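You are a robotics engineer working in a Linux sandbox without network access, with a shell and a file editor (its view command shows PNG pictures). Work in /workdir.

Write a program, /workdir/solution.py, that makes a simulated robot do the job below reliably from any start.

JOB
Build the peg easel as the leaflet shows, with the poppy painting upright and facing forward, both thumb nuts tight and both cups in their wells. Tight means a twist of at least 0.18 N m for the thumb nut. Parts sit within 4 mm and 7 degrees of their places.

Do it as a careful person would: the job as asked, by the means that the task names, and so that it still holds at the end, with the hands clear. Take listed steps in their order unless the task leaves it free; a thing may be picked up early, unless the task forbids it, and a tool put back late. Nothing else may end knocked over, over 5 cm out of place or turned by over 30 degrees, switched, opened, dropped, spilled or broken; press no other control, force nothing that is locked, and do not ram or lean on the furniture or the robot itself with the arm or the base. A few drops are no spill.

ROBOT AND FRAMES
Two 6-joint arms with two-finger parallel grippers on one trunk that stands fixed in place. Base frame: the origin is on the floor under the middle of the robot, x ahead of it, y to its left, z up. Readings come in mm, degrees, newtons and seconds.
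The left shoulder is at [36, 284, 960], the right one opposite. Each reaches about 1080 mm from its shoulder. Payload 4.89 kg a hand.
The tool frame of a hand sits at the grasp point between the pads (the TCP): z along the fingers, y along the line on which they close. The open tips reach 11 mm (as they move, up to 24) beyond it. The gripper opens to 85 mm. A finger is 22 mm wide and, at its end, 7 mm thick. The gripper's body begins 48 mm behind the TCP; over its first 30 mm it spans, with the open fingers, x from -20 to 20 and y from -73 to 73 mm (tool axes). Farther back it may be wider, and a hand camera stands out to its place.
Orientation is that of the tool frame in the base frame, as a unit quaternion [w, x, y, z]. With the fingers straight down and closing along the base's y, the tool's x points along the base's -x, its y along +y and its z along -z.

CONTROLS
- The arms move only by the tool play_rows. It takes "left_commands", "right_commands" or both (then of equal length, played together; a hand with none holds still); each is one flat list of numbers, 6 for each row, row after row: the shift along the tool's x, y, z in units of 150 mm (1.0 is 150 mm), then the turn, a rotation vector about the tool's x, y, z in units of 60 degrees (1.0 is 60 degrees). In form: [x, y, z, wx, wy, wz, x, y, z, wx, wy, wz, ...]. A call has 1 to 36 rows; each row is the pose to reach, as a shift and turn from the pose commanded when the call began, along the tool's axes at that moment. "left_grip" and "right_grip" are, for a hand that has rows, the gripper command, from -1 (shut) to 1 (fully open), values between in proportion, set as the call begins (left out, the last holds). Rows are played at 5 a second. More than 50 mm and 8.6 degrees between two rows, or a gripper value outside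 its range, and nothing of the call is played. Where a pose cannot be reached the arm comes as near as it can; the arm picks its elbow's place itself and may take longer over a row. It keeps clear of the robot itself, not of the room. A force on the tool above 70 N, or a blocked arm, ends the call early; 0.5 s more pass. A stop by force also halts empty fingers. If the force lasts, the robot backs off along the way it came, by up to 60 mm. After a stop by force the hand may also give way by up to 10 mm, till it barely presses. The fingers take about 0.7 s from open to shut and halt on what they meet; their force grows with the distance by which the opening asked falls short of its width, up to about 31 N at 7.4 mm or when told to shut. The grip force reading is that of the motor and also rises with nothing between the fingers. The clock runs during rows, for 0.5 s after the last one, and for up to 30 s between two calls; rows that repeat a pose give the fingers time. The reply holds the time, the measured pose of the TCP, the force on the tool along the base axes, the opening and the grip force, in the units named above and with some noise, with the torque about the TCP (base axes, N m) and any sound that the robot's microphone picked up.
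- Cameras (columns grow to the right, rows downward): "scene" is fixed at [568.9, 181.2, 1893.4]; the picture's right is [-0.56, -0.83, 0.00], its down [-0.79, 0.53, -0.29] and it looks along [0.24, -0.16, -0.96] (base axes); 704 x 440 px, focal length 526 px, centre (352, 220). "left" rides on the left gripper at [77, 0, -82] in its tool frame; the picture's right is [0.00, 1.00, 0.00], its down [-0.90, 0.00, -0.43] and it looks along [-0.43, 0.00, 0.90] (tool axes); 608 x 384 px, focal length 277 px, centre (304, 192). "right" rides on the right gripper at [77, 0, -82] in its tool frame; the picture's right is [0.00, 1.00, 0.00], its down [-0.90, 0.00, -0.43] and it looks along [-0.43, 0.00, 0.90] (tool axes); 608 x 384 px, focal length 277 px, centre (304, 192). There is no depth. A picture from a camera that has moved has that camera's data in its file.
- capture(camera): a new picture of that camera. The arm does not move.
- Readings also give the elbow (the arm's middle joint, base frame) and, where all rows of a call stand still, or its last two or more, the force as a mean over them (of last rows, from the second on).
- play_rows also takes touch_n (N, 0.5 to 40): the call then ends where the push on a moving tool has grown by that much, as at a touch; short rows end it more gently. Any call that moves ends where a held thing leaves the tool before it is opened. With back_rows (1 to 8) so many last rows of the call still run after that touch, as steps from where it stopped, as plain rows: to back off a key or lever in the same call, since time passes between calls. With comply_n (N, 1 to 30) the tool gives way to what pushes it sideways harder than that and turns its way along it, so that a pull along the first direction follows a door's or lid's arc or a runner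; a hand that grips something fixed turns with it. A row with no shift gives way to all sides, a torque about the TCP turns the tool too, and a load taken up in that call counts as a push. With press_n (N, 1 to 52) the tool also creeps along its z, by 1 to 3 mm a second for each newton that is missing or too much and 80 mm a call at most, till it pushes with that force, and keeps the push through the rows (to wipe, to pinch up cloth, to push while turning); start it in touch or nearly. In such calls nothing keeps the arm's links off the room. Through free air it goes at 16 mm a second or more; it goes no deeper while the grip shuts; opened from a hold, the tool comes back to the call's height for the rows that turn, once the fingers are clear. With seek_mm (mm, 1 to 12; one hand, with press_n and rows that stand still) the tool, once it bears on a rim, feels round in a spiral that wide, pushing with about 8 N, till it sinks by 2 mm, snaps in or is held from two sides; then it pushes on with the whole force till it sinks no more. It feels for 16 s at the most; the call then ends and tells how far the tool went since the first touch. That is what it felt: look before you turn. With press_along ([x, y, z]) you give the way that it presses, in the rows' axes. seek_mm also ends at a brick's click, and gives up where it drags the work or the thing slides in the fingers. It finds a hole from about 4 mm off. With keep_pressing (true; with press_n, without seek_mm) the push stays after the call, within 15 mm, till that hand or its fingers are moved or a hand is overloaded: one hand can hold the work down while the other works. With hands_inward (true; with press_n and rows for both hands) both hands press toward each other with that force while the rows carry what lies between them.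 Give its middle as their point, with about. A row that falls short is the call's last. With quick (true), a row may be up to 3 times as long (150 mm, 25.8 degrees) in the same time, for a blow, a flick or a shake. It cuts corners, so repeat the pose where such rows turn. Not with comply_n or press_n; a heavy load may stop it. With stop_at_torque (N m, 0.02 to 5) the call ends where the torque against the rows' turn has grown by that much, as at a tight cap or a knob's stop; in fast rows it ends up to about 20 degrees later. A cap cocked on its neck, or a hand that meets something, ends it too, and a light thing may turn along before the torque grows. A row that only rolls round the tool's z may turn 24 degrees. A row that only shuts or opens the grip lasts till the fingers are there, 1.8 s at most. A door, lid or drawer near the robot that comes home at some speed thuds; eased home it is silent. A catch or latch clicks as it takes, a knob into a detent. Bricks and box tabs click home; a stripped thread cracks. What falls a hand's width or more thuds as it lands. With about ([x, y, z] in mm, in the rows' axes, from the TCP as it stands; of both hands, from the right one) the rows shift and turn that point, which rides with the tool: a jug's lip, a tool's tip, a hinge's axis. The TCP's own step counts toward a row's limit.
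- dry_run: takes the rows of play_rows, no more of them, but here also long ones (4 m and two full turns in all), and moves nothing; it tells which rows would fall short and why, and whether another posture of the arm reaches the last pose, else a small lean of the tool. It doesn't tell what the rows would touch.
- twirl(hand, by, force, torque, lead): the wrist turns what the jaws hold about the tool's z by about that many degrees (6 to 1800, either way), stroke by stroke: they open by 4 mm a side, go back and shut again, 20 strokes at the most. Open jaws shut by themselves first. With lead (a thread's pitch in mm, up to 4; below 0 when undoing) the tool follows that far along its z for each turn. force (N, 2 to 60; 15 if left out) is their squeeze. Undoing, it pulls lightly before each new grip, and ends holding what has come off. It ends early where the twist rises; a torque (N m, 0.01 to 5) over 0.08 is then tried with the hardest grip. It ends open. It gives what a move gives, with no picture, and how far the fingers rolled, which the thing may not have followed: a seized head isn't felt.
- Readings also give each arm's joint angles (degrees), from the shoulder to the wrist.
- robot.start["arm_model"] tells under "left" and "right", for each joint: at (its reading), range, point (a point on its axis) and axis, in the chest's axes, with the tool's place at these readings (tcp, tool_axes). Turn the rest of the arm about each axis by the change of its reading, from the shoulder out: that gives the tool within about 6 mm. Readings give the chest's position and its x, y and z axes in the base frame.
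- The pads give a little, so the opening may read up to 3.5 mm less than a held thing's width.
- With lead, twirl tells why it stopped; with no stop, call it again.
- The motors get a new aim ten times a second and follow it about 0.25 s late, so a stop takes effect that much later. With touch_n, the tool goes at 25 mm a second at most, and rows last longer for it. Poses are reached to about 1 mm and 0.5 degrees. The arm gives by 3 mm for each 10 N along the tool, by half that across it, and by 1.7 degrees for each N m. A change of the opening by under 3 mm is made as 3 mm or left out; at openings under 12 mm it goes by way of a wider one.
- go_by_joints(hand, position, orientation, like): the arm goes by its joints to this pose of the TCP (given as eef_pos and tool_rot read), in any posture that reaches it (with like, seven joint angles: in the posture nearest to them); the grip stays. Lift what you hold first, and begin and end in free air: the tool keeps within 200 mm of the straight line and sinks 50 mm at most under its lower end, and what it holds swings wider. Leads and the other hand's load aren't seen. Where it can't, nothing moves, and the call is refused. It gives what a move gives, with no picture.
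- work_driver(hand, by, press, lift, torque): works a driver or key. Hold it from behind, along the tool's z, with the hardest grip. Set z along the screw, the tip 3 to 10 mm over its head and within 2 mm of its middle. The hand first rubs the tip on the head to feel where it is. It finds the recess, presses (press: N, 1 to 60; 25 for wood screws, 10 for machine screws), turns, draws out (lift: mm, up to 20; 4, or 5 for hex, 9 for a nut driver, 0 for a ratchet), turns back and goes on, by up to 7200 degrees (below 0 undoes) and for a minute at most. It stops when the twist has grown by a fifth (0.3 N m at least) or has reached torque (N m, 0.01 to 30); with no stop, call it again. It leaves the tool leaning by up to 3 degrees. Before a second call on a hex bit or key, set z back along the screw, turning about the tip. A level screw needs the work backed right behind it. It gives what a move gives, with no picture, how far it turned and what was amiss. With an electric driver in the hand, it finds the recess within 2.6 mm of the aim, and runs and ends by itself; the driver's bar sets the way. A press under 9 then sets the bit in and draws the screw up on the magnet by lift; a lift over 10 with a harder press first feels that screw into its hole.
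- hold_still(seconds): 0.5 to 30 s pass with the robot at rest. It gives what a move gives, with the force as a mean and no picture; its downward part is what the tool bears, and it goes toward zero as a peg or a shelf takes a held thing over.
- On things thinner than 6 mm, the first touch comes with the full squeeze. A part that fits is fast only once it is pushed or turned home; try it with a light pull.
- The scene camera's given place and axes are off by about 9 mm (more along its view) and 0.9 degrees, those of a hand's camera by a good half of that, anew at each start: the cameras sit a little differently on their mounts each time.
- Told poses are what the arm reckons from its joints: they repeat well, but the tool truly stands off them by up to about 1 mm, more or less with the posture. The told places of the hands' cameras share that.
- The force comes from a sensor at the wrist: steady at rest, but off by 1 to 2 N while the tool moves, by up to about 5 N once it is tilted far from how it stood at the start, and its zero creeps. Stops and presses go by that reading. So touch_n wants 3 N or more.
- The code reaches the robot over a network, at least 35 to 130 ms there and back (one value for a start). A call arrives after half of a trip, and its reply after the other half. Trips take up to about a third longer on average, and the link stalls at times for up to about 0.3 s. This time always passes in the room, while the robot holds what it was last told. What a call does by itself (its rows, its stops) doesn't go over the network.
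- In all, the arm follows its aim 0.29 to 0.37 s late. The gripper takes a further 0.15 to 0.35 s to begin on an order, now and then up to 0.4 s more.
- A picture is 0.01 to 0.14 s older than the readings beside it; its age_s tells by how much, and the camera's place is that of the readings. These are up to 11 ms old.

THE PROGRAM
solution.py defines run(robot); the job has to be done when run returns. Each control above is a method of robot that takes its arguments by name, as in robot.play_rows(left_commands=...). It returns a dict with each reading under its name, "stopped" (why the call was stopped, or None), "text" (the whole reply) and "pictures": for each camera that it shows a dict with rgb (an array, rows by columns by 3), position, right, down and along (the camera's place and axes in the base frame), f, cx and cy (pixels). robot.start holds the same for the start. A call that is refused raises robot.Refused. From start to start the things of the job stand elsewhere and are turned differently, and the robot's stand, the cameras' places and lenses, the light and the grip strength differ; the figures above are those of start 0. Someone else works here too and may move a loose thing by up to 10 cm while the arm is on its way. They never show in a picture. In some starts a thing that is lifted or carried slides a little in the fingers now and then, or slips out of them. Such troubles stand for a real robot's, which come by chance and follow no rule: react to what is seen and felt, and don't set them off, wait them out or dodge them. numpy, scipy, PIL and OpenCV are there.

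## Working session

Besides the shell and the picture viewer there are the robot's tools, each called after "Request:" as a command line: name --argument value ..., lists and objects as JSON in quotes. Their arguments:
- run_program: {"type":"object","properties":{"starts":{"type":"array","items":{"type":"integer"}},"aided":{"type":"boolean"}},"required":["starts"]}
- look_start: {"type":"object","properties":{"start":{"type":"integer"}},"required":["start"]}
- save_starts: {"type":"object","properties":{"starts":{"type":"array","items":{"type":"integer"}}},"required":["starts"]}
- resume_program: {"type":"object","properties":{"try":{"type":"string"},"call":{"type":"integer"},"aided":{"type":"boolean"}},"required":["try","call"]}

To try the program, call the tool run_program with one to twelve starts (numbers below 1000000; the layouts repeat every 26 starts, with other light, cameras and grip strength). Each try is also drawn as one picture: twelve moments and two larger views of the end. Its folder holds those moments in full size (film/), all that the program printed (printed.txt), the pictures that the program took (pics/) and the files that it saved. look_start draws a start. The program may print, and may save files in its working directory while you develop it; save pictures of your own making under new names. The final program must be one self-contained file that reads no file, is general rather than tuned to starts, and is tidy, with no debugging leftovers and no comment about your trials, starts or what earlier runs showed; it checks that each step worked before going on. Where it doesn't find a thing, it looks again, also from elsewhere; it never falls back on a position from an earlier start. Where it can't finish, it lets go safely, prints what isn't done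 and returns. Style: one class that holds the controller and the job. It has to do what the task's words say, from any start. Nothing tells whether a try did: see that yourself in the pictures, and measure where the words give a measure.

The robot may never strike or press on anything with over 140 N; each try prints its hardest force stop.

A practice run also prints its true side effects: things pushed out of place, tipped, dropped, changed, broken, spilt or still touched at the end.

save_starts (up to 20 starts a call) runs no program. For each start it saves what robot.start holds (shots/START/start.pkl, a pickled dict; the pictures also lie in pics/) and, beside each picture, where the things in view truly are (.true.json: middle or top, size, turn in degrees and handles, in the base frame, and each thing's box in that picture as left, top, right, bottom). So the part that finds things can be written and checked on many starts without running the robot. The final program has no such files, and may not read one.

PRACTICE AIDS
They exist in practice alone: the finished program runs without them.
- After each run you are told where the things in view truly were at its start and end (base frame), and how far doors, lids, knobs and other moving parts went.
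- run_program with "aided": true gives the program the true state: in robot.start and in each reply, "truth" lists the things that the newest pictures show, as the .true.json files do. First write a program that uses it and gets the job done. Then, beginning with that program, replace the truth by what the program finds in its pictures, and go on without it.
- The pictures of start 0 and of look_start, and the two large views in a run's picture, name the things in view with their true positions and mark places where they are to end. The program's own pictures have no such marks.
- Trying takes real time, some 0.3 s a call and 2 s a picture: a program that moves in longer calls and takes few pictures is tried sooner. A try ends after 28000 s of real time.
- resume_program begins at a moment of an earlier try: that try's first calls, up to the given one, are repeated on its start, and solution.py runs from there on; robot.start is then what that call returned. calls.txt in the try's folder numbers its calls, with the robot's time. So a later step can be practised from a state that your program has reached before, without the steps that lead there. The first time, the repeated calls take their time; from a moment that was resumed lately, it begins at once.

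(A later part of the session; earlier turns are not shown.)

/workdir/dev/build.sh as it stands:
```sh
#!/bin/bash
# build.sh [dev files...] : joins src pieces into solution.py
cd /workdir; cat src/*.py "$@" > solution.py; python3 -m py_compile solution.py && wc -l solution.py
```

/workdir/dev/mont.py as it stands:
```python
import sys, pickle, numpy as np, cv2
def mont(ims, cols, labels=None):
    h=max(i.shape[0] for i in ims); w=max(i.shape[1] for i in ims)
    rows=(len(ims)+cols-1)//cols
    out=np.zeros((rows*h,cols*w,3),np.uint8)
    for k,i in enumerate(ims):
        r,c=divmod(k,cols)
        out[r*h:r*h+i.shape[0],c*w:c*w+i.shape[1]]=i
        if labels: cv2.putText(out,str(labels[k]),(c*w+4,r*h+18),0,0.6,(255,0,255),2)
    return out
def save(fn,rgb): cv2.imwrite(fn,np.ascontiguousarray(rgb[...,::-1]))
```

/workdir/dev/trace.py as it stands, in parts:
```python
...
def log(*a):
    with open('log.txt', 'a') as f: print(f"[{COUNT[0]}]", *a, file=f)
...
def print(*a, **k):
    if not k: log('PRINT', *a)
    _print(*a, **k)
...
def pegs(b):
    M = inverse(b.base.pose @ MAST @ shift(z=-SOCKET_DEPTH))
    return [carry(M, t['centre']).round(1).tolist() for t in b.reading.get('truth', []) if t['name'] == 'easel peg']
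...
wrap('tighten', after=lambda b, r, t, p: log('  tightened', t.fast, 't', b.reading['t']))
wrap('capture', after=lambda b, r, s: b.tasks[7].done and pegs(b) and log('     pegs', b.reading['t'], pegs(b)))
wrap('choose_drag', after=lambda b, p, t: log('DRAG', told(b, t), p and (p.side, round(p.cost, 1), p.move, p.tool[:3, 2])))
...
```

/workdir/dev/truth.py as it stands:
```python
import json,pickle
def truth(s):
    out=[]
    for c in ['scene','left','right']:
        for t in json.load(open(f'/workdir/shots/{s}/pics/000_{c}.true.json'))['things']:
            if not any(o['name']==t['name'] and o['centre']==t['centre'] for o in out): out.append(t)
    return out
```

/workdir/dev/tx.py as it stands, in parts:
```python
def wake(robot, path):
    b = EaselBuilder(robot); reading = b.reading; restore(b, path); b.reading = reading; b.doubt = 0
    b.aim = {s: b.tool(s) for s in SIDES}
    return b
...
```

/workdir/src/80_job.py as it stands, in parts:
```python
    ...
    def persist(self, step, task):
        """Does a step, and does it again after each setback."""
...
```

```bash
cd /workdir && cat src/80_job.py; sed -n '/^\[2[6-9][0-9]\]/,/^\[340\]/p' runs/041_start47/log.txt | cut -c1-260 | head -80
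```

```text
    # ------------------------------------------------------------ the job

    def task(self, model, seat, entry, tight=None, play=0.4, mouths=((0, 0, 0),), hosts=(), way=-MAST[:3, 2],
             slants=STEEP):
        """A part's seat on the base and how it gets there.

        The part goes along way; entry and tight tell how far before the seat it first meets the easel and where its
        mouths (points of the part) have to be right within play. hosts are the sides of the uprights that take it.
        """
        return Record(model=model, seat=seat, entry=entry, tight=tight or entry, play=play, hosts=hosts, way=way,
                      mouths=np.array(mouths, float), slants=slants, depths=(2, 16) if slants is LEVEL else (2,),
                      yaw=-90 if model is UPRIGHT or model is PEG else 90, twin=EYE, part=None, fast=False, done=False)

    def leaflet(self):
        """The tasks in the order of the leaflet."""
        feet, both = MAST @ shift(z=-SOCKET_DEPTH), (-1, 1)

        def pair(y, z):
            return [(-60, y, z), (60, y, z)]

        return ([self.task(UPRIGHT, feet @ shift(-60 * sign), SOCKET_DEPTH) for sign in both]
                + [self.task(PEG, feet @ shift(-60 * sign, -8, 56) @ turn("x", 90), 26, mouths=[(0, 0, -26)],
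                             hosts=[-sign], way=MAST[:3, 1]) for sign in both]
                + [self.task(LEDGE, feet @ shift(0, -11, 63.5), 206.5, 176.5, 0.5, pair(11, 0), both, slants=LEVEL),
                   self.task(PAINTING, feet @ shift(0, -17, 83.5), 15, 10, 0.7, pair(0, 0)),
                   self.task(HOLDER, feet @ shift(0, -11, 204.5), 65.5, 26.5, 0.6, pair(11, 9), both, slants=LEVEL),
                   self.task(RAIL, feet @ shift(z=240), 30, 30, 0.6, pair(0, 0), both, slants=LEVEL)]
                + [self.task(NUT, feet @ shift(60 * sign, 0, 256), 14, hosts=[sign], slants=LEVEL) for sign in both]
                + [self.task(CUP, shift(45 * sign, -78.5, 20), 10, way=-UP) for sign in both])

    def stand(self, task):
        """Where the base is worked on: between the boards, near the table's edge and away from the next long part.

        With its front away from the robot, it is turned a little so that the nearer arm gets round to the wells.
        """
        x = np.clip(EASY_REACH, self.table.near + 118, self.table.near + 148)
        y = np.mean([board.pose[1, 3] for board in self.all_of(BOARD)])
        yaw = task.yaw + 1.5 * np.degrees(np.arctan2(y, x)) * (task.yaw > 0)
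        aside = 25 * np.sign(y - self.middle(self.all_of(UPRIGHT if task.yaw < 0 else LEDGE)[0])[1])
        places = []
        for ahead, left in product(np.arange(0, max(FULL_REACH - x, 1), 10), range(-40, 41, 4)):
            pose = shift(x + ahead, y + left, self.table.height) @ turn("z", yaw)
            room = self.room_among(self.base_at(pose), self.family(self.base), 10)
            places.append((2 * ahead + abs(left - aside) - 20 * room, len(places), pose))
        return min(places)[2]

    def let_go(self, task, keep):
        """Frees the hands, unless keep lets one hold on to its part."""
        for side in SIDES:
            thing, self.aim[side] = self.held[side], self.tool(side)
            if not thing:
                continue
            if thing is self.base:
                flat = frame(np.r_[thing.pose[:2, 3], self.table.height], UP, thing.pose[:3, 1] * [1, 1, 0])
                if self.still_holds(side):
                    self.set_down(side, flat)
                else:
                    self.draw_back(side, thing.width + 12)
                thing.pose = flat
            elif self.still_holds(side):
                self.withdraw(side, task)
                if not keep:
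                    self.put_away(side)
            else:
                height, misses = self.offsets(task, thing.pose)
                if height < task.entry + 30 and length(misses).max() < 8:
                    self.release(side, task, 0.0)
                else:
                    self.lose(thing)
                self.draw_back(side, thing.width + 12)

    def recover(self, task, keep):
        """After a setback: frees the hands and looks where things are."""
        self.let_go(task, keep)
        for side in SIDES:
            if not self.held[side]:
                self.park(side)
        self.inspect(self.base, self.free_hand(self.base))
        while self.lost:
            self.find_again(self.lost[-1])
            self.lost.pop()

    def review(self):
        """Looks the easel over, and takes up again the tasks whose parts are no longer in place."""
        tasks = [task for task in self.tasks if task.done]
        if not tasks:
            return
        points = self.cloud(self.base)[::6]
        pictures = [picture for side in SIDES for picture in self.look_at(side, points, 340, 1, (35, 50))]
        self.fit_easel(pictures)
        for task in tasks:
            thing = task.part
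            shown = max((self.in_sight(picture, self.cloud(thing), thing).mean() for picture in pictures), default=0)
            if shown > 0.5 and self.likeness(pictures, thing) < 0.6 * thing.model.enough:
                task.done = bool(self.examine(task)) and self.is_home(task)

    def do(self, task):
        """Sets the base right for a task and mounts its part, unless an earlier task turns out to need doing again."""
        if task.yaw != self.yaw or apart(self.base.pose, self.site)[0] > 35:
            self.set_base(task)
        if self.next_task() is task:
            self.install(task)
            task.done = True

    def set_base(self, task):
        """Brings the base to its stand, laying aside what is in its way."""
        self.let_go(task, keep=False)
        self.yaw = None
        for _ in range(4):
            self.site = self.stand(task)
            if self.move_base(self.site):
                self.site, self.yaw = self.base.pose, task.yaw
                return self.review()
            self.make_room()
        raise Setback("the base cannot be carried to its place")

    def next_task(self):
        """The first task that is open, unless other kinds of parts have been built over its place."""
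        tasks = self.tasks[[task.done for task in self.tasks].index(False):] if self.undone() else []
        return tasks[0] if tasks and all(t.model is tasks[0].model for t in tasks if t.done) else None

    def undone(self):
        return [task.model.name for task in self.tasks if not task.done]

    def persist(self, step, task):
        """Does a step, and does it again after each setback."""
        self.berth = 0
        for attempt in range(8):
            try:
                self.doubt = min(max(attempt - 1, 0), 3)
                if attempt:
                    self.recover(task, keep=attempt % 2)
                return step(task)
            except TROUBLES as trouble:
                print(f"Setback: {trouble}.")
        raise Setback("too many setbacks")

    def build(self):
        self.take_stock()
        for _ in range(2 * len(self.tasks)):
            task = self.next_task()
            if task is None:
                break
            self.persist(self.do, task)
            if not self.undone():
                self.persist(lambda _: self.review(), task)

    def clear_hands(self):
        self.park_other("left")
        self.park_other("right")

    def run(self):
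        for step in (self.build, lambda: self.let_go(self.next_task(), keep=False), self.clear_hands):
            try:
                step()
            except TROUBLES as trouble:
                print(f"Cannot go on: {trouble}.")
        print("Not done: " + ", ".join(self.undone()) if self.undone() else "The easel is built.")


def run(robot):
    EaselBuilder(robot).run()
[261]   grip2 like 0.76 change [ 0.85  0.02 -1.01 -0.02  0.37 -0.05]
[261]   fit base [-0.03  0.02  0.04  0.02  0.01  0.01] part [ 0.02  0.01 -0.03  0.   -0.01  0.03] like [0.93 0.91 0.75 0.7 ] tops [0.6 1.5 0.5] [-3.9 -2.4 -0.1]
[266]   grip2 like 0.73 change [ 0.06 -0.01 -0.02  0.02  0.37  0.1 ]
[266]   fit base [-0.02 -0.    0.01 -0.02  0.01 -0.  ] part [-0.02 -0.03 -0.01  0.05 -0.01  0.18] like [0.95 0.93 0.92 0.69 0.55 0.7 ] tops [-0.   0.8  0.9] [-5.2 -4.2 -0.1]
[270]   fit base [ 0.05 -0.07 -0.12  0.03 -0.   -0.03] part [-0.03  0.12  0.04 -0.04  0.08  0.02] like [0.94 0.93 0.92 0.69 0.56 0.69] tops [0.4 0.7 0.8] [-6.2 -4.5 -0.2]
[274]   fit base [-0.18  0.21 -0.01 -0.02 -0.03  0.01] part [-0.07 -0.1   0.13  0.09 -0.34  0.26] like [0.95 0.93 0.92 0.69 0.58 0.7 ] tops [1.1 0.4 0.6] [-4.9 -4.1 -0.1]
[278]   fit base [ 0.15 -0.17 -0.04  0.01  0.02  0.  ] part [ 0.05  0.05 -0.08 -0.05  0.27 -0.14] like [0.94 0.93 0.92 0.69 0.53 0.69] tops [0.5 0.7 0.8] [-6.2 -4.5 -0.2]
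[278]   aligned [-0.11  0.07 -0.16 -0.31  0.36 -0.4 ]
[279]     l  {'touch_n': 5} pos [791.   81.2 834.3] F [-0.8 -1.3 -0.4] T [ 0.12 -0.18  0.07] gap 15.7  
[279]   left 18.1
[281]   grip2 like 0.7 change [-0.14 -0.19  0.18  0.11 -0.19  0.09]
[281]   fit base [-0.01 -0.01 -0.02 -0.02 -0.    0.  ] part [-0.03 -0.    0.    0.05 -0.03  0.23] like [0.94 0.92 0.65 0.53] tops [-0.2 -3.4  0.4] [-4.3 -3.  -0.1]
[281]   entered True 18.0
[282]     l  {'touch_n': 4} pos [798.7  82.3 832.8] F [-1.4 -1.3 -0.8] T [ 0.1  -0.25  0.14] gap 15.7  
[282]   left 9.1
[284]   grip2 like 0.61 change [ 0.   -0.1   0.06  0.04  0.17  0.03]
[284]   fit base [-0.01  0.    0.02 -0.    0.01  0.  ] part [-0.    0.03 -0.03  0.02 -0.09  0.13] like [0.93 0.92 0.63 0.33] tops [-0.2 -3.6  0.2] [-2.7 -1.8 -0.1]
[292]   fit base [ 0.08 -0.06  0.29 -0.04  0.16 -0.1 ] part [-1.21 -0.12 11.03 -0.66 -1.27  0.06] like [0.92 0.89 0.77 0.65] tops [-0.3  1.   0.2] [0.2 1.2 0.2]
[292] EXAMINED peg like 0.74 height 11.2 miss [0.3] lean 3.5 not home
[292]     TRUE easel peg [820.0, -52.0, 816.0] -95.0 81 on mast [62.1 -3.8 56.9]
[292]     TRUE easel peg [807.0, 67.0, 817.0] -70.0 82 on mast [-57.2 -14.3  55.3]
[293]     l  {'left_grip': -1.0} pos [805.1 142.3 896.5] F [-0.4 -1.3 -0.6] T [ 0.09 -0.13 -0.03] gap 0.0  
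[297]     l  {'left_grip': -1.0} pos [736.4  67.8 840.1] F [-1.   0.2 -1.1] T [ 0.15 -0.18 -0.03] gap 0.0  
[298]     l  {'touch_n': 4} pos [763.   68.4 834.6] F [-1.6  0.5 -1.3] T [ 0.13 -0.24 -0.09] gap 0.0  
[308]   fit base [ 0.32  0.08 -1.06  0.12  0.2  -1.4 ] part [-0.34 -1.05 -2.37  0.13 -0.08  0.08] like [0.28 0.38 0.5  0.29] tops [-2.7 -1.7 -0. ] [-1.2  5.  -0.1]
[314]   fit base [-1.11 -0.47  0.52  0.18 -0.5  -1.07] part [ 0.76 -2.68 -3.56  0.89 -0.29  0.09] like [0.3  0.38 0.21 0.3  0.65 0.48 0.47 0.7 ] tops [-1.2 -2.7 -0. ] [-1.3  0.3 -0. ]
[314] EXAMINED peg GONE
[314]     TRUE easel peg [828.0, -52.0, 816.0] -98.0 81 on mast [62.3  7.4 59.4]
[314]     TRUE easel peg [823.0, 68.0, 817.0] -70.0 81 on mast [-57.5  -0.5  59. ]
[314] SETBACK in install : the peg is not on the easel
[314] PRINT Setback: the peg is not on the easel.
[326] FIND AGAIN base [806.77  10.97 768.91] yaw -91.3 tilt 0.3
[332]   found base [814.71  10.62 769.6 ] yaw -91.6 tilt 0.0
[336] inspect left base [814.32  10.42 769.41] yaw -91.6 tilt 0.0 like 0.93 2
[336] FIND AGAIN peg [819.57  70.62 747.44] yaw 0.0 tilt 90.0
[343] survey; known ['base', 'parts board', 'ledge', 'holder', 'painting', 'upright', 'upright', 'rail', 'peg block', 'cup', 'cup', 'nut', 'nut', 'peg', 'peg', 'parts board', 'rack']
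[374] survey; known ['base', 'parts board', 'ledge', 'holder', 'painting', 'upright', 'upright', 'rail', 'peg block', 'cup', 'cup', 'nut', 'nut', 'peg', 'peg', 'parts board', 'rack']
[400] SETBACK in find_again : the peg cannot be found
[400] PRINT Setback: the peg cannot be found.
[407] inspect left base [814.55  10.31 769.28] yaw -91.6 tilt 0.1 like 0.91 2
[407] FIND AGAIN peg [819.57  70.62 747.44] yaw 0.0 tilt 90.0
[413] survey; known ['base', 'parts board', 'ledge', 'holder', 'painting', 'upright', 'upright', 'rail', 'peg block', 'cup', 'cup', 'nut', 'nut', 'peg', 'peg', 'parts board', 'rack']
[443] survey; known ['base', 'parts board', 'ledge', 'holder', 'painting', 'upright', 'upright', 'rail', 'peg block', 'cup', 'cup', 'nut', 'nut', 'peg', 'peg', 'parts board', 'rack']
[471] SETBACK in find_again : the peg cannot be found
[471] PRINT Setback: the peg cannot be found.
[474]   SHORT left [757.7   49.1  926.41] (np.float64(4.475560208233316), np.float64(0.6272366889608638))
[479] inspect left base [814.51  10.38 769.56] yaw -91.7 tilt 0.2 like 0.92 2
[479] FIND AGAIN peg [819.57  70.62 747.44] yaw 0.0 tilt 90.0
[485] survey; known ['base', 'parts board', 'ledge', 'holder', 'painting', 'upright', 'upright', 'rail', 'peg block', 'cup', 'cup', 'nut', 'nut', 'peg', 'peg', 'parts board', 'rack']
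[516] survey; known ['base', 'parts board', 'ledge', 'holder', 'painting', 'upright', 'upright', 'rail', 'peg block', 'cup', 'cup', 'nut', 'nut', 'peg', 'peg', 'parts board', 'rack']
[546] SETBACK in find_again : the peg cannot be found
[546] PRINT Setback: the peg cannot be found.
[553] inspect left base [814.28  10.37 769.31] yaw -91.6 tilt 0.2 like 0.91 2
[553] FIND AGAIN peg [819.57  70.62 747.44] yaw 0.0 tilt 90.0
[559] survey; known ['base', 'parts board', 'ledge', 'holder', 'painting', 'upright', 'upright', 'rail', 'peg block', 'cup', 'cup', 'nut', 'nut', 'peg', 'peg', 'parts board', 'rack']
[589] survey; known ['base', 'parts board', 'ledge', 'holder', 'painting', 'upright', 'upright', 'rail', 'peg block', 'cup', 'cup', 'nut', 'nut', 'peg', 'peg', 'parts board', 'rack']
[612] SETBACK in find_again : the peg cannot be found
[612] PRINT Setback: the peg cannot be found.
[619] inspect left base [814.44  10.13 769.45] yaw -91.7 tilt 0.2 like 0.9 2
[619] FIND AGAIN peg [819.57  70.62 747.44] yaw 0.0 tilt 90.0
[626] survey; known ['base', 'parts board', 'ledge', 'holder', 'painting', 'upright', 'upright', 'rail', 'peg block', 'cup', 'cup', 'nut', 'nut', 'peg', 'peg', 'parts board', 'rack']
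[655] survey; known ['base', 'parts board', 'ledge', 'holder', 'painting', 'upright', 'upright', 'rail', 'peg block', 'cup', 'cup', 'nut', 'nut', 'peg', 'peg', 'parts board', 'rack']
[686] SETBACK in find_again : the peg cannot be found
[686] PRINT Setback: the peg cannot be found.
[693] inspect left base [814.35  10.07 769.3 ] yaw -91.6 tilt 0.2 like 0.9 2
[693] FIND AGAIN peg [819.57  70.62 747.44] yaw 0.0 tilt 90.0
[699] survey; known ['base', 'parts board', 'ledge', 'holder', 'painting', 'upright', 'upright', 'rail', 'peg block', 'cup', 'cup', 'nut', 'nut', 'peg', 'peg', 'parts board', 'rack']
[728] survey; known ['base', 'parts board', 'ledge', 'holder', 'painting', 'upright', 'upright', 'rail', 'peg block', 'cup', 'cup', 'nut', 'nut', 'peg', 'peg', 'parts board', 'rack']
[754] SETBACK in find_again : the peg cannot be found
[754] PRINT Setback: the peg cannot be found.
[762] inspect left base [814.29  10.33 769.31] yaw -91.6 tilt 0.2 like 0.92 2
[762] FIND AGAIN peg [819.57  70.62 747.44] yaw 0.0 tilt 90.0
[768]   found peg [819.39  68.68 827.99] yaw -0.0 tilt 140.4
[768] === install peg t 1511.2 real 1567
[776] FIND AGAIN peg [810.69  69.49 802.89] yaw 0.0 tilt 5.6
[783]   found peg [820.02  67.97 824.67] yaw -0.0 tilt 136.9
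[793] inspect left peg [820.04  70.98 827.09] yaw -0.8 tilt 133.5 like 0.55 3
[793] grasp left peg cost 11.3 open 30 tip [-4.09  0.    3.5 ] z [-0.98  0.   -0.17] x [-0.17  0.    0.98] 
[797]   last look peg [0.3  0.67 0.35 0.56] points 59
[799]     l  {'touch_n': 6} pos [798.1  71.4 832. ] F [-2.1  0.2 -1.4] T [ 0.12 -0.35 -0.04] gap 30.1  
```

```bash
cd /workdir && for s in 55 59; do echo "## $s"; grep -E "pegs|=== install|hands|tightened|TRUE easel peg|move base|review" runs/041_start$s/log.txt | cut -c1-170 | awk '!(/pegs/ && p==$0) {print} {p=$0}' | tail -48; done
```

```text
## 55
[665]      pegs 1322.3 [[-60.3, -4.9, 55.6], [59.2, -9.1, 56.0]]
[666]      pegs 1322.3 [[-60.3, -4.9, 55.6], [59.2, -9.1, 56.0]]
[669]      pegs 1325.8 [[-60.2, -5.1, 55.4], [59.3, -9.3, 55.8]]
[670]      pegs 1325.8 [[-60.2, -5.1, 55.4], [59.3, -9.3, 55.8]]
[673]      pegs 1329.2 [[-60.2, -5.1, 55.6], [59.2, -9.2, 55.7]]
[674]      pegs 1329.2 [[-60.2, -5.1, 55.6], [59.2, -9.2, 55.7]]
[681]      pegs 1341.5 [[-60.4, -5.1, 55.3], [60.0, -8.2, 56.1]]
[684]      pegs 1348.7 [[-60.4, -5.1, 55.3], [60.0, -8.2, 56.1]]
[684]   hands left -1 0.4 [ 0.87  0.   -0.48] [-0.48  0.   -0.87]
[691]      pegs 1365.8 [[-60.9, -5.9, 55.4], [59.5, -9.1, 55.7]]
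[692]      pegs 1365.8 [[-60.9, -5.9, 55.4], [59.5, -9.1, 55.7]]
[720]   tightened True t 1479.3
[723]      pegs 1482.9 [[-61.2, -4.3, 55.7], [58.3, -9.6, 55.7]]
[726]      pegs 1488.4 [[-61.2, -4.3, 55.7], [58.3, -9.6, 55.7]]
[726] === install cup t 1488.4 real 2130
[729]      pegs 1496.6 [[-60.8, -5.5, 55.0], [58.8, -10.1, 55.1]]
[732]      pegs 1502.2 [[-60.8, -5.5, 55.0], [58.8, -10.1, 55.1]]
[734]      pegs 1505.1 [[-60.8, -5.5, 55.0], [58.8, -10.1, 55.1]]
[738]      pegs 1515.6 [[-60.8, -5.5, 55.0], [58.8, -10.1, 55.1]]
[743]      pegs 1522.7 [[-60.8, -5.5, 55.0], [58.8, -10.1, 55.1]]
[746]      pegs 1529.1 [[-60.8, -5.5, 55.0], [58.8, -10.1, 55.1]]
[749]      pegs 1534.3 [[-60.8, -5.5, 55.0], [58.8, -10.1, 55.1]]
[750]      pegs 1534.3 [[-60.8, -5.5, 55.0], [58.8, -10.1, 55.1]]
[754]      pegs 1541.7 [[-60.3, -4.2, 54.5], [59.3, -8.7, 54.3]]
[755]      pegs 1541.7 [[-60.3, -4.2, 54.5], [59.3, -8.7, 54.3]]
[762]      pegs 1556.1 [[-60.4, -4.1, 54.7], [59.1, -8.6, 54.5]]
[765]      pegs 1561.5 [[-60.4, -4.1, 54.7], [59.1, -8.6, 54.5]]
[765] === install cup t 1561.5 real 2210
[768]      pegs 1569.5 [[-60.2, -4.0, 54.9], [59.3, -8.7, 55.1]]
[771]      pegs 1575.0 [[-60.2, -4.0, 54.9], [59.3, -8.7, 55.1]]
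[773]      pegs 1578.5 [[-60.2, -4.0, 54.9], [59.3, -8.7, 55.1]]
[776]      pegs 1584.6 [[-60.2, -4.0, 54.9], [59.3, -8.7, 55.1]]
[781]      pegs 1590.8 [[-60.2, -4.0, 54.9], [59.3, -8.7, 55.1]]
[786]      pegs 1604.2 [[-60.2, -4.0, 54.9], [59.3, -8.7, 55.1]]
[789]      pegs 1610.0 [[-60.2, -4.0, 54.9], [59.3, -8.7, 55.1]]
[790]      pegs 1610.0 [[-60.2, -4.0, 54.9], [59.3, -8.7, 55.1]]
[794]      pegs 1616.0 [[-60.6, -4.5, 54.3], [58.9, -9.2, 54.5]]
[795]      pegs 1616.0 [[-60.6, -4.5, 54.3], [58.9, -9.2, 54.5]]
[798]      pegs 1619.6 [[-60.3, -4.6, 54.5], [59.2, -9.3, 54.8]]
[799]      pegs 1619.6 [[-60.3, -4.6, 54.5], [59.2, -9.3, 54.8]]
[806]      pegs 1632.7 [[-60.5, -4.6, 54.3], [59.0, -9.3, 54.5]]
[809]      pegs 1638.6 [[-60.5, -4.6, 54.3], [59.0, -9.3, 54.5]]
[809] review
[811]      pegs 1642.0 [[-59.8, -4.9, 54.5], [59.7, -9.6, 54.6]]
[813]      pegs 1645.1 [[-59.8, -4.9, 54.5], [59.7, -9.6, 54.6]]
[815]      pegs 1647.5 [[-60.4, -5.3, 55.5], [59.1, -9.7, 55.7]]
[818]      pegs 1655.3 [[-60.4, -5.3, 55.5], [59.1, -9.7, 55.7]]
[818] reviewed [True, True, True, True, True, True, True, True, True, True, True, True]
## 59
[878]      pegs 1846.0 [[-58.9, -3.6, 56.3], [60.2, -4.0, 56.1]]
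[879]      pegs 1846.0 [[-58.9, -3.6, 56.3], [60.2, -4.0, 56.1]]
[907]   tightened True t 1955.9
[910]      pegs 1959.9 [[-59.4, -4.1, 55.8], [59.4, -6.6, 56.2]]
[913]      pegs 1966.2 [[-59.4, -4.1, 55.8], [59.4, -6.6, 56.2]]
[913] === install cup t 1966.2 real 2528
[917]      pegs 1974.4 [[-59.6, -3.5, 55.7], [59.2, -6.7, 55.9]]
[920]      pegs 1980.1 [[-59.6, -3.5, 55.7], [59.2, -6.7, 55.9]]
[923]      pegs 1985.3 [[-59.6, -3.5, 55.7], [59.2, -6.7, 55.9]]
[927]      pegs 1993.5 [[-59.6, -3.5, 55.7], [59.2, -6.7, 55.9]]
[932]      pegs 2000.4 [[-59.6, -3.5, 55.7], [59.2, -6.7, 55.9]]
[935]      pegs 2006.3 [[-59.6, -3.5, 55.7], [59.2, -6.7, 55.9]]
[939]      pegs 2014.1 [[-59.6, -3.5, 55.7], [59.2, -6.7, 55.9]]
[940]      pegs 2014.1 [[-59.6, -3.5, 55.7], [59.2, -6.7, 55.9]]
[944]      pegs 2021.5 [[-60.3, -3.8, 56.0], [58.5, -6.9, 56.5]]
[945]      pegs 2021.5 [[-60.3, -3.8, 56.0], [58.5, -6.9, 56.5]]
[948]      pegs 2025.3 [[-59.9, -3.8, 55.8], [58.9, -7.2, 56.2]]
[949]      pegs 2025.3 [[-59.9, -3.8, 55.8], [58.9, -7.2, 56.2]]
[955]      pegs 2033.5 [[-60.2, -3.9, 55.8], [58.6, -7.1, 56.4]]
[956]      pegs 2033.5 [[-60.2, -3.9, 55.8], [58.6, -7.1, 56.4]]
[962]      pegs 2043.0 [[-58.5, -6.0, 55.4], [61.6, -7.4, 56.1]]
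[965]      pegs 2050.7 [[-58.5, -6.0, 55.4], [61.6, -7.4, 56.1]]
[969]      pegs 2059.9 [[-61.4, -4.2, 55.5], [58.6, -7.7, 55.9]]
[974]      pegs 2070.1 [[-61.4, -4.2, 55.5], [58.6, -7.7, 55.9]]
[975]      pegs 2070.1 [[-61.4, -4.2, 55.5], [58.6, -7.7, 55.9]]
[980]      pegs 2079.5 [[-60.6, -3.9, 55.7], [59.4, -7.4, 56.1]]
[983]      pegs 2087.4 [[-60.6, -3.9, 55.7], [59.4, -7.4, 56.1]]
[983] === install cup t 2087.4 real 2687
[990]      pegs 2103.8 [[-61.2, -3.9, 55.1], [58.9, -7.3, 55.3]]
[994]      pegs 2114.2 [[-61.2, -3.9, 55.1], [58.9, -7.3, 55.3]]
[996]      pegs 2116.0 [[-61.2, -3.9, 55.1], [58.9, -7.3, 55.3]]
[1003]      pegs 2133.8 [[-61.2, -3.9, 55.1], [58.9, -7.3, 55.3]]
[1008]      pegs 2140.1 [[-61.2, -3.9, 55.1], [58.9, -7.3, 55.3]]
[1013]      pegs 2153.3 [[-61.2, -3.9, 55.1], [58.9, -7.3, 55.3]]
[1016]      pegs 2159.5 [[-61.2, -3.9, 55.1], [58.9, -7.3, 55.3]]
[1017]      pegs 2159.5 [[-61.2, -3.9, 55.1], [58.9, -7.3, 55.3]]
[1023]      pegs 2171.4 [[-60.4, -3.6, 55.5], [59.6, -7.1, 56.0]]
[1024]      pegs 2171.4 [[-60.4, -3.6, 55.5], [59.6, -7.1, 56.0]]
[1027]      pegs 2175.1 [[-60.1, -3.7, 55.4], [60.0, -6.9, 55.8]]
[1028]      pegs 2175.1 [[-60.1, -3.7, 55.4], [60.0, -6.9, 55.8]]
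[1035]      pegs 2187.7 [[-60.3, -3.6, 55.4], [59.7, -6.9, 55.9]]
[1038]      pegs 2196.7 [[-60.3, -3.6, 55.4], [59.7, -6.9, 55.9]]
[1038] review
[1042]      pegs 2204.8 [[-60.4, -3.4, 55.6], [59.6, -6.9, 55.9]]
[1046]      pegs 2215.6 [[-60.4, -3.4, 55.6], [59.6, -6.9, 55.9]]
[1052]      pegs 2233.9 [[-59.9, -3.7, 55.9], [60.2, -7.1, 56.1]]
[1056]      pegs 2240.7 [[-59.9, -3.7, 55.9], [60.2, -7.1, 56.1]]
[1056] reviewed [True, True, True, True, True, True, True, True, True, True, True, True]
```

```bash
cd /workdir && cat > dev/pegs.sh <<'E'
#!/bin/bash
# pegs.sh RUNDIR : peg depth history, one line per change of phase
python3 - "$@" <<'P'
import sys,re,ast
for d in sys.argv[1:]:
    out=[];last=None;seen=[]
    def flush():
        global seen
        if seen:
            import numpy as np
            a=[[q[1] for p in seen for q in p if (q[0]>0)==s] for s in (0,1)]
            out.append('('+' '.join('%.1f'%np.median(x) if x else '?' for x in a)+')')
        seen=[]
    for l in open(d+'/log.txt'):
        if ' pegs ' in l: seen.append(ast.literal_eval(l[l.index('[[',5):]))
        elif '=== install' in l: flush(); out.append(l.split()[3][:3])
        elif 'hands ' in l and '   hands' in l: flush(); out.append('H'+l.split()[3]+l.split()[2][0])
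        elif 'tightened' in l: flush(); out.append('T')
        elif 'TRUE easel peg' in l: out.append('p%s'%l.split('on mast')[1].replace('[',' ').split()[1])
        elif 'move base' in l: out.append('MOVE')
    flush(); print(d[5:], ' '.join(out))
P
E
chmod +x dev/pegs.sh; dev/pegs.sh runs/040_start52 runs/041_start{55,56,59,60,61,62,63,67,71,76} | sed 's/MOVE upr upr//'
```

```text
040_start52  upr upr peg p-7.7 p21.7 p-3.9 p22.8 peg p-3.7 p-12.4 p-3.6 p-3.7 MOVE led pai hol rai rai rai nut (-6.2 -4.7) H1r (-7.4 -5.8) T (-9.2 -5.4) nut (-8.8 -4.6) H-1l (-8.6 -5.1) T (-7.8 -4.4) cup (-7.6 -5.6) cup (-6.8 -5.1)
041_start55  peg p15.9 p-11.5 p16.6 p-4.1 peg p-10.6 p-3.6 p-3.8 p-3.1 MOVE led pai hol rai nut (-5.7 -9.8) H1r (-4.6 -8.6) T (-4.4 -8.6) nut (-5.0 -9.0) H-1l (-5.9 -9.1) T (-4.3 -9.6) cup (-5.5 -10.1) cup (-4.5 -9.2)
041_start56  peg p-62. p-10.6 p-60. p-3.9 peg p-11.4 p-4.2 p-4.1 p-3.7 MOVE led pai hol rai nut (-5.0 -5.7) H1r (-5.0 -5.6) T (-4.4 -4.9) nut (-5.2 -4.8) H-1l (-4.3 -4.2) T (-4.7 -4.6) cup (-5.2 -4.9) cup (-4.2 -4.4)
041_start59  peg p-70.9 p-7.8 p-69.1 p-4.7 peg p-13. p-5.1 p-4.6 p-5. MOVE led pai hol hol rai nut (-2.8 -3.0) nut (-3.5 -3.5) nut (-3.4 -3.5) H-1l (-2.9 -3.0) T (-3.6 -4.4) nut (-3.9 -4.4) nut (-3.9 -4.4) H-1l (-3.6 -4.0) T (-4.1 -6.6) cup (-3.8 -7.1) cup (-3.7 -7.1)
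041_start60  peg p90.6 p-10.8 p93.6 p-3.5 peg p-9.4 p-5.7 p-5.3 p-5.5 MOVE led pai hol rai nut (-2.4 -2.6) H1r (-4.2 -5.3) T (-4.2 -3.7) nut (-4.5 -4.7) H-1l (-2.9 -2.5) T (-4.2 -2.2) cup (-3.1 -3.1) cup (-3.6 -4.0)
041_start61  peg p-7.2 p122.2 p-4.5 p124.2 peg p-4.4 p-12.5 p-4.6 p-5.2 MOVE led pai pai hol rai nut (-4.4 -4.1) H1r (-5.0 -4.9) T (-5.2 -4.1) nut (-5.2 -4.5) H-1l (-5.1 -3.4) T (-5.3 -4.5) cup (-4.7 -5.3) cup (-4.5 -5.2)
041_start62  peg p13.6 p-8.1 p14.8 p-4.3 peg p-11.8 p-4. p-4.3 p-4.8 MOVE led pai hol rai nut (-3.4 -3.9) H1r (-3.8 -4.6) T (-3.0 -3.6) nut (-3.4 -3.1) H-1l (-4.1 -3.9) T (-4.3 -4.1) cup (-3.5 -4.5) cup (-3.2 -4.2)
041_start63  peg p99.8 p-11.6 p102.5 p-3.9 peg p-13.2 p-5. p-5.9 p-5.2 MOVE led pai hol rai nut (-4.2 -3.8) nut (-5.4 -5.2) H1r (-5.1 -5.9) T (-4.5 -3.2) nut (-5.4 -4.2) H-1l (-3.3 -2.4) T (-3.8 -3.8) cup (-3.6 -3.1) cup (-3.2 -3.9)
041_start67  peg p-6.1 p-7.3 p-1. p-3.7 peg peg p-11.2 p-3.2 p-3.8 p-3.8 MOVE led pai hol hol rai nut (-4.4 -5.8) H1r (-3.8 -4.7) T (-3.2 -4.3) nut (-3.6 -4.0) H-1l (-4.6 -4.7) T (-4.8 -4.3) cup (-4.7 -4.9) cup (-3.8 -4.0)
041_start71  peg p-12.3 p137.7 p-3.4 p139.8 peg p-3.5 p-14. p-3.6 p-4.1 MOVE led pai hol hol rai nut (-4.9 -4.9) H1r (-5.2 -5.6) T (-5.5 -4.8) nut (-5.5 -5.2) H-1l (-5.2 -4.4) T (-5.4 -4.0) cup (-5.0 -4.1) cup (-4.2 -3.7) cup (-5.1 -4.2)
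041_start76  upr peg p-74.7 p-12. p-72.4 p-3.9 peg p-13.5 p-4.8 p-4.3 p-4.9 MOVE led pai hol rai nut (-3.3 -3.5) H1r (-4.3 -4.1) T (-4.5 -3.6) nut (-4.0 -3.6) H-1l (-3.8 -3.6) T (-4.1 -2.0) cup (-4.0 -3.8) cup (-4.1 -4.0)
```

```bash
cd /workdir && ls runs/041_start55 | grep -v '^o0\|^c0' ; ls runs/041_start55/pics | head -5; ls runs/041_start55/c0*; cat dev/tx.py dev/t1.py; cat dev/lib.py | head -60; sed -n '/=== move base/,/=== install nut/p' runs/041_start55/log.txt | grep -v "fit base\|grip2\|  grip \|inspect\|last look" | awk '/install ledge/{f=1} f' | cut -c1-190 | head -70
```

```text
calls.txt
film
film.png
log.txt
pics
printed.txt
solution.py
000_left.json
000_left.png
000_right.json
000_right.png
000_scene.json
runs/041_start55/c0028_move.pkl
runs/041_start55/c0028_stock.pkl
runs/041_start55/c0051_install.pkl
runs/041_start55/c0090_install.pkl
runs/041_start55/c0171_install.pkl
runs/041_start55/c0237_install.pkl
runs/041_start55/c0296_move.pkl
runs/041_start55/c0335_install.pkl
runs/041_start55/c0379_install.pkl
runs/041_start55/c0436_install.pkl
runs/041_start55/c0485_install.pkl
runs/041_start55/c0530_install.pkl
runs/041_start55/c0629_install.pkl
runs/041_start55/c0726_install.pkl
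runs/041_start55/c0765_install.pkl

def wake(robot, path):
    b = EaselBuilder(robot); reading = b.reading; restore(b, path); b.reading = reading; b.doubt = 0
    b.aim = {s: b.tool(s) for s in SIDES}
    return b
def truths(b):
    T = {}
    for t in b.reading.get('truth', []): T.setdefault(t['name'], []).append(t)
    return T
def probe(b, side, tag=''):
    p = b.capture(side); b.fit_easel([p]) if 0 else 0
    T = truths(b); out = []
    M = inverse(b.base.pose @ MAST @ shift(z=-SOCKET_DEPTH))
    for n in ('easel peg', 'easel upright', 'canvas ledge', 'easel base', 'thumb nut'):
        for t in sorted(T.get(n, []), key=lambda t: t['centre'][1]):
            c = carry(M, t['centre'])
            if abs(c[0]) < 100: out.append(f"{n.split()[-1][:3]} {c.round(1)} {t['yaw']:.0f}/{t['tilt']}")
    log('PROBE', tag, ' | '.join(out)); return p
def prep():
    pass

def run(robot):
    import pickle
    b = EaselBuilder(robot); rows = []
    f = b.capture
    def capture(side):
        p = f(side); rows.append((side, p.told, b.tool(side))); return p
    b.capture = capture
    b.survey(0)
    pickle.dump(rows, open('rows.pkl', 'wb'))
import pickle,sys,types,time,glob; sys.path.insert(0,'/workdir'); sys.path.insert(0,'/workdir/dev')
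open('/workdir/tmp/all.py','w').write(''.join(open(f).read() for f in sorted(glob.glob('/workdir/src/*.py'))))
exec(compile(''.join(open(f).read() for f in sorted(glob.glob('/workdir/src/*.py'))),'/workdir/tmp/all.py','exec'),globals())
from mont import mont,save
from truth import truth
np.set_printoptions(precision=2,suppress=True,linewidth=170)
def builder(s): return EaselBuilder(types.SimpleNamespace(start=pickle.load(open(f'/workdir/shots/{s%26}/start.pkl','rb'))))
def draw(b,p,things,scale=2):
    o=cv2.resize(p.rgb,None,fx=scale,fy=scale,interpolation=cv2.INTER_CUBIC)
    for t in things:
        m=b.match(p,t,2.5)
        if m:
            for u,n,f,w in zip(m.pixels,m.normals,m.offsets,m.weights):
                cv2.circle(o,tuple(np.int32((u-n*f+.5)*scale)),1,(0,0,255) if abs(f)<1 and w>.3 else (255,0,0),-1)
    return o
def yaw_of(T): return np.degrees(np.arctan2(T[1,0],T[0,0]))
NAMES={'base':'easel base','upright':'easel upright','ledge':'canvas ledge','holder':'top canvas holder','rail':'head rail','painting':'poppy field painting','peg':'easel peg','nut':'thumb nut','cup':'dipper cup'}
MODELS={m.name:m for m in (BASE,UPRIGHT,LEDGE,HOLDER,RAIL,PAINTING,PEG,NUT,CUP,BLOCK,BOARD,RACK)}
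def err(s,t):
    c=carry(t.pose,t.model.middle); T=[q for q in truth(s%26) if q['name']==NAMES.get(t.model.name) or (t.model is BOARD and 'board' in q['name'])]
    if not T: return f'{c}'
    q=min(T,key=lambda q:length(c-q['centre']))
    return f"{c-q['centre']} yaw {yaw_of(t.pose):.1f}/{q['yaw']} tilt {angle(t.pose[:3,2],UP):.0f}/{q['tilt']}"
def crop(b,p,t,size=200,dots=True,centre=None,radius=None):
    pose=b.pose_in(p,t); c=carry(pose,t.model.middle) if centre is None else centre
    u,d=project(p,b.lens(p),c); r=(radius or t.model.radius*1.35)*p.f/max(d,1); k=size/(2*r)
    if d<30 or not(0<u[0]<608 and 0<u[1]<384): return None
    M=np.array([[k,0,size/2-k*u[0]],[0,k,size/2-k*u[1]]]); o=cv2.warpAffine(p.rgb,M,(size,size),flags=cv2.INTER_CUBIC)
    m=b.match(p,t,2.5) if dots else None
    if m:
        for q,n,f,w in zip(m.pixels,m.normals,m.offsets,m.weights):
            cv2.circle(o,tuple(np.int32(np.round(M@np.r_[q-n*f,1]))),1,(0,0,255) if abs(f)<1 and w>.3 else (255,0,255),-1)
    return o
def world(s):
    b=builder(s); b.mount,T=pickle.load(open(f'/workdir/tmp/w{s}.pkl','rb')); b.things=[b.new_thing(MODELS[n],p) for n,p in T]; b.base=b.things[0]; return b
class Un(pickle.Unpickler):
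    def persistent_load(self, n): return MODELS[n]
def load(path):
    import solution
    st,n,extra=Un(open(path,'rb')).load(); b=builder(0); vars(b).update(st); return b,extra
def why(b,side,poses,gap,without=()):
    j,sp=b.solve_joints(side,poses); best=(99,)
    if sp.min()<3: return f'reach {sp.round()} {j[np.argmin(sp)].round()}'
    for k,pose in enumerate(poses):
        balls=b.body(side,pose,gap); balls[:,3]+=4*(balls[:,3]>12)
        h=(balls[:,2]-740-balls[:,3])*6; i=np.argmin(h)
        if h[i]<best[0]: best=(round(h[i],1),'table',k,carry(inverse(pose),balls[i,:3]).round(),balls[i,3])
        for t in b.things:
            if any(t is w for w in without): continue
            for place,half,r in t.model.solids:
                d=(distances(balls[:,:3],b.where(t)@place,half,r)-balls[:,3])*(6 if t.model is BOARD else 1); i=np.argmin(d)
                if d[i]<best[0]: best=(round(d[i],1),t.model.name,k,carry(inverse(pose),balls[i,:3]).round(),balls[i,3])
    return best
import json
def pics_of(b,run,upto,first=1):
    out=[]
    for f in sorted(glob.glob(f'/workdir/runs/{run}/pics/*.png')):
        n,side=f.split('/')[-1][:-4].split('_')
        if side=='scene' or not first<=int(n)<=upto: continue
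        s=json.load(open(f[:-4]+'.json')); told=frame(s['position'],s['along'],s['down']); o=OTHER[side]
[335] === install ledge t 675.4 real 923
[341] grasp right ledge cost 1.8 open 68 tip [-90.62   0.     8.  ] z [ 0.5   0.   -0.87] x [-0.87  0.   -0.5 ] 
[347]     r  {'touch_n': 6} pos [ 710.  -215.7  770.8] F [ 0.  -2.7  1.8] T [0.37 0.12 0.19] gap 68.5  
[348]     r  {'right_grip': -1.0} pos [ 709.8 -215.6  770.8] F [-0.9 -2.3  2.1] T [0.4  0.33 0.2 ] gap 54.0  
[365]   aligned [-1.03  0.25 -0.29 -0.01 -0.07 -0.37]
[366]     r  {'touch_n': 5} pos [ 701.9 -108.7 1014.4] F [ 0.3 -0.9  0. ] T [-0.2   0.1   0.05] gap 54.0  
[366]   left 170.4
[368]   entered True 169.9
[369]     r  {'touch_n': 6} pos [ 724.7 -109.4  910.2] F [ 0.4 -0.8  0.1] T [-0.2   0.16  0.06] gap 54.0  
[370]     r  {'touch_n': 6} pos [ 737.9 -110.8  847.5] F [ 0.4 -1.   5.3] T [0.05 0.24 0.21] gap 54.0  
[371]   left 0.6
[379] EXAMINED ledge like 0.77 height -0.3 miss [1.4 1.1] lean 1.9 HOME
[379]     TRUE canvas ledge [745.0, -11.0, 838.0] 86.0 10 on mast [ -0.6 -11.5  77.5]
[379] === install painting t 764.2 real 1028
[385] grasp right painting cost 1.1 open 30 tip [  0.   0. 113.] z [ 0.  0. -1.] x [1. 0. 0.] 
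[391]     r  {'touch_n': 6} pos [ 810.4 -399.6  881.6] F [0.6 0.  0.2] T [0.04 0.09 0.  ] gap 29.5  
[392]     r  {'right_grip': -1.0} pos [ 810.4 -399.6  881.6] F [ 0.4 -0.2  0.7] T [0.09 0.12 0.  ] gap 16.0  
[423]   aligned [-0.77 -0.75  0.02 -0.3  -0.04 -0.2 ]
[424]     r  {'touch_n': 5} pos [722.6 -10.  981.1] F [ 0.9 -0.5  0.4] T [0.13 0.18 0.02] gap 16.0  
[424]   left 3.2
[426]   entered True 2.8
[427]     r  {'touch_n': 6} pos [723.7  -8.9 977.7] F [ 0.3 -1.8  3.3] T [0.2  0.12 0.02] gap 16.0  
[427]   left -0.6
[436] EXAMINED painting like 0.81 height -0.2 miss [1.7 1.3] lean 1.1 HOME
[436]     TRUE poppy field painting [737.0, -10.0, 908.0] 87.0 13 on mast [ -0.3 -18.2 147.7]
[436] === install holder t 863.7 real 1140
[442] grasp right holder cost 1.2 open 68 tip [0. 0. 3.] z [ 0.  0. -1.] x [-1.  0. -0.] 
[448]     r  {'touch_n': 6} pos [ 855.1 -305.4  768.9] F [ 1.7 -0.7  0.7] T [ 0.16  0.27 -0.03] gap 68.0  
[449]     r  {'right_grip': -1.0} pos [ 855.  -305.4  769. ] F [1.8 0.  0.4] T [ 0.04  0.23 -0.03] gap 54.0  
[470]   aligned [-0.7   0.18  0.67  0.19  0.01 -0.21]
[471]     r  {'touch_n': 5} pos [ 710.    -8.9 1003.3] F [ 1.2 -0.6  0.4] T [0.13 0.22 0.02] gap 54.0  
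[471]   left 19.8
[473]   entered True 19.0
[474]     r  {'touch_n': 6} pos [714.7  -8.9 984.2] F [ 0.4 -0.9  5.5] T [0.18 0.07 0.  ] gap 54.0  
[475]   left -0.6
[485] EXAMINED holder like 0.88 height -0.2 miss [2.3 0.6] lean 0.7 HOME
[485]     TRUE top canvas holder [717.0, -9.0, 973.0] 87.0 13 on mast [ -0.9 -12.9 215.6]
[485] === install rail t 955.2 real 1238
[489] grasp left rail cost 1.8 open 38 tip [0.  0.  2.5] z [ 0.  0. -1.] x [-1.  0. -0.] 
[494]     l  {'touch_n': 6} pos [866.6 269.8 772.8] F [ 0.6  1.1 -0.2] T [-0.1   0.08 -0.01] gap 38.0  
[495]     l  {'left_grip': -1.0} pos [866.6 269.8 772.8] F [0.1 0.8 1.2] T [-0.09  0.27 -0.04] gap 24.0  
[518]   aligned [-0.46  0.6  -0.42 -0.22 -0.15  0.01]
[519]     l  {'touch_n': 5} pos [ 691.3   -7.1 1043.5] F [ 1.2  0.8 -0.8] T [-0.08  0.15 -0.06] gap 24.0  
[519]   left 23.9
[521]   entered True 22.9
[522]     l  {'touch_n': 6} pos [ 696.8   -7.4 1020.8] F [0.  0.2 3.7] T [0.28 0.09 0.01] gap 24.0  
[523]   left -0.6
[530] EXAMINED rail like 0.83 height -0.3 miss [1.  1.4] lean 0.9 HOME
[530]     TRUE head rail [700.0, -7.0, 1003.0] -93.0 12 on mast [ -0.   -2.1 248.2]
[530] === install nut t 1029.4 real 1321
```

```bash
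cd /workdir && sed -i "s/wrap('capture', after=lambda b, r, s: b.tasks\[7\].done and pegs(b)/wrap('capture', after=lambda b, r, s: b.tasks[3].done and pegs(b)/" dev/trace.py && cat > dev/t1.py <<'E'

def run(robot):
    b = wake(robot, '/workdir/runs/041_start55/c0335_install.pkl')
    for k in (4, 5, 6, 7):
        b.persist(b.do, b.tasks[k])
E
dev/build.sh dev/trace.py dev/tx.py dev/t1.py; grep -n "^ *33[3-7]" runs/041_start55/calls.txt | cut -c1-150
```

```text
2529 solution.py
333:333 673.2 s play_rows
334:334 675.4 s play_rows
335:335 675.4 s capture
336:336 678.7 s play_rows
337:337 681.4 s play_rows
```

Request:
resume_program --try "041_start55" --call 335 --aided true

```text
start 55: the program ran to its end; ended at 1023 s after 191 calls; force stops 0; side effects: none; picture: runs/042_start55/film.png
truly, at the start (base frame, mm): easel base middle [856.0, -35.0, 770.0], turned -98.0 degrees; easel upright middle [814.0, 203.0, 754.0], turned -90.0 degrees; easel peg middle [763.0, 372.0, 754.0], turned 10.0 degrees; dipper cup middle [690.0, 263.0, 761.0], turned 8.0 degrees; easel upright middle [814.0, 147.0, 754.0], turned -90.0 degrees; easel peg middle [749.0, 292.0, 754.0], turned -66.0 degrees; dipper cup middle [678.0, -322.0, 761.0], turned 93.0 degrees; canvas ledge middle [810.0, -216.0, 760.0], turned 0.0 degrees; poppy field painting middle [810.0, -400.0, 811.0], turned 180.0 degrees; top canvas holder middle [855.0, -306.0, 757.0], turned 0.0 degrees; head rail middle [867.0, 270.0, 754.0], turned 13.0 degrees; thumb nut middle [831.0, 372.0, 753.0], turned 113.0 degrees; thumb nut middle [717.0, 353.0, 753.0], turned 19.0 degrees; upright parts board middle [811.0, 243.0, 758.0], turned -90.0 degrees; ledge parts board middle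 [810.0, -305.0, 753.0], turned -90.0 degrees
truly, at the end (base frame, mm): easel base middle [758.0, -11.0, 770.0], turned 87.0 degrees; easel upright middle [727.0, 51.0, 892.0], turned 87.0 degrees; dipper cup middle [690.0, 263.0, 761.0], turned 8.0 degrees; easel upright middle [720.0, -69.0, 892.0], turned 87.0 degrees; canvas ledge middle [745.0, -10.0, 838.0], turned 87.0 degrees; poppy field painting middle [737.0, -9.0, 908.0], turned 87.0 degrees; top canvas holder middle [718.0, -8.0, 973.0], turned 87.0 degrees; head rail middle [700.0, -8.0, 1003.0], turned -93.0 degrees; thumb nut middle [831.0, 373.0, 753.0], turned 113.0 degrees; thumb nut middle [717.0, 353.0, 753.0], turned 19.0 degrees; ledge parts board middle [810.0, -305.0, 753.0], turned -90.0 degrees
```

```bash
cd /workdir && grep -E "pegs|=== install|touch_n|SETB" runs/042_start55/log.txt | cut -c1-140 | awk '{k=$0; sub(/^\[[0-9]+\] +pegs [0-9.]+/,"",k)} k!=p {print} {p=k}'
```

```text
[335] === install ledge t 675.4 real 569
[339]      pegs 682.7 [[-59.9, -6.0, 56.0], [59.5, -9.7, 55.6]]
[347]     r  {'touch_n': 6} pos [ 709.1 -216.3  771.2] F [ 0.1 -1.8  2.5] T [0.26 0.23 0.15] gap 68.5  
[350]      pegs 700.3 [[-59.9, -6.0, 56.0], [59.5, -9.7, 55.6]]
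[364]      pegs 729.5 [[-59.4, -5.0, 56.8], [60.0, -9.0, 55.8]]
[368]      pegs 733.2 [[-58.8, -5.0, 56.7], [60.6, -8.9, 55.7]]
[370]     r  {'touch_n': 5} pos [ 702.4 -108.9 1014.9] F [ 0.  -0.9  0.1] T [-0.2   0.12  0.02] gap 54.0  
[371]      pegs 735.7 [[-59.0, -5.2, 56.7], [60.4, -9.2, 55.7]]
[373]     r  {'touch_n': 6} pos [ 725.  -109.8  910.8] F [ 0.7 -1.2  0.5] T [-0.17  0.19  0.07] gap 54.0  
[374]     r  {'touch_n': 6} pos [ 739.  -111.   848.7] F [-1.1 -1.5  4.9] T [0.15 0.14 0.08] gap 54.0  
[379]      pegs 756.6 [[-59.2, -5.0, 55.3], [60.2, -9.2, 55.6]]
[383] === install painting t 765.5 real 677
[386]      pegs 771.5 [[-59.9, -4.8, 55.6], [59.5, -9.1, 55.6]]
[395]     r  {'touch_n': 6} pos [ 810.5 -399.8  882.1] F [1.3 0.  0.1] T [0.03 0.19 0.01] gap 29.5  
[398]      pegs 792.9 [[-59.9, -4.8, 55.6], [59.5, -9.1, 55.6]]
[415]      pegs 833.0 [[-60.0, -3.9, 55.8], [59.4, -8.1, 56.0]]
[417]     r  {'touch_n': 5} pos [721.9  -8.5 982.3] F [ 0.6 -0.9  0.3] T [0.15 0.13 0.03] gap 16.0  
[418]      pegs 836.2 [[-59.9, -4.2, 55.8], [59.5, -8.5, 55.9]]
[420]     r  {'touch_n': 6} pos [724.2  -9.1 978.2] F [ 0.5 -0.3  4.5] T [ 0.02  0.19 -0.07] gap 16.0  
[426]      pegs 849.1 [[-59.8, -4.3, 56.1], [59.6, -8.6, 56.3]]
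[430] === install holder t 856.7 real 766
[435]      pegs 865.4 [[-59.8, -4.9, 55.3], [59.7, -9.1, 55.7]]
[443]     r  {'touch_n': 6} pos [ 855.2 -305.5  768.9] F [ 0.8 -0.3  0.7] T [0.07 0.12 0.  ] gap 68.0  
[446]      pegs 886.1 [[-59.8, -4.9, 55.3], [59.7, -9.1, 55.7]]
[459]      pegs 913.4 [[-59.2, -4.2, 55.8], [60.3, -8.7, 56.1]]
[463]      pegs 917.3 [[-59.3, -4.3, 55.9], [60.1, -8.8, 56.2]]
[465]     r  {'touch_n': 5} pos [ 711.3   -7.6 1002.8] F [ 1.  -0.6  0. ] T [0.12 0.18 0.01] gap 54.0  
[466]      pegs 920.0 [[-59.3, -4.3, 56.1], [60.1, -8.8, 56.4]]
[468]     r  {'touch_n': 6} pos [716.1  -7.8 984. ] F [-0.5 -1.2  5.1] T [0.04 0.17 0.  ] gap 54.0  
[474]      pegs 934.2 [[-59.4, -4.4, 55.5], [60.0, -9.8, 55.6]]
[477] === install rail t 940.0 real 851
[479]      pegs 944.6 [[-59.8, -5.1, 55.8], [59.7, -10.2, 55.9]]
[486]     l  {'touch_n': 6} pos [866.7 269.6 772.3] F [ 1.   0.3 -0.6] T [0.   0.16 0.  ] gap 38.0  
[489]      pegs 961.1 [[-59.8, -5.1, 55.8], [59.7, -10.2, 55.9]]
[505]      pegs 996.1 [[-60.4, -4.8, 55.4], [59.1, -10.2, 55.4]]
[509]      pegs 999.7 [[-60.5, -4.7, 55.5], [59.0, -10.1, 55.7]]
[513]      pegs 1002.9 [[-60.4, -4.8, 55.8], [59.1, -10.2, 55.8]]
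[515]     l  {'touch_n': 5} pos [ 692.1   -7.5 1042.4] F [ 0.9  0.5 -1.2] T [-0.02  0.11 -0.05] gap 24.0  
[516]      pegs 1005.6 [[-60.6, -4.8, 55.6], [58.9, -10.1, 55.8]]
[518]     l  {'touch_n': 6} pos [ 696.3   -8.  1020.7] F [0.3 0.4 0.5] T [-0.05  0.06 -0.03] gap 24.0 stopped in row 9 (left hand): TOUCH 
[523]      pegs 1016.5 [[-60.7, -5.1, 55.0], [58.8, -10.4, 55.3]]
```

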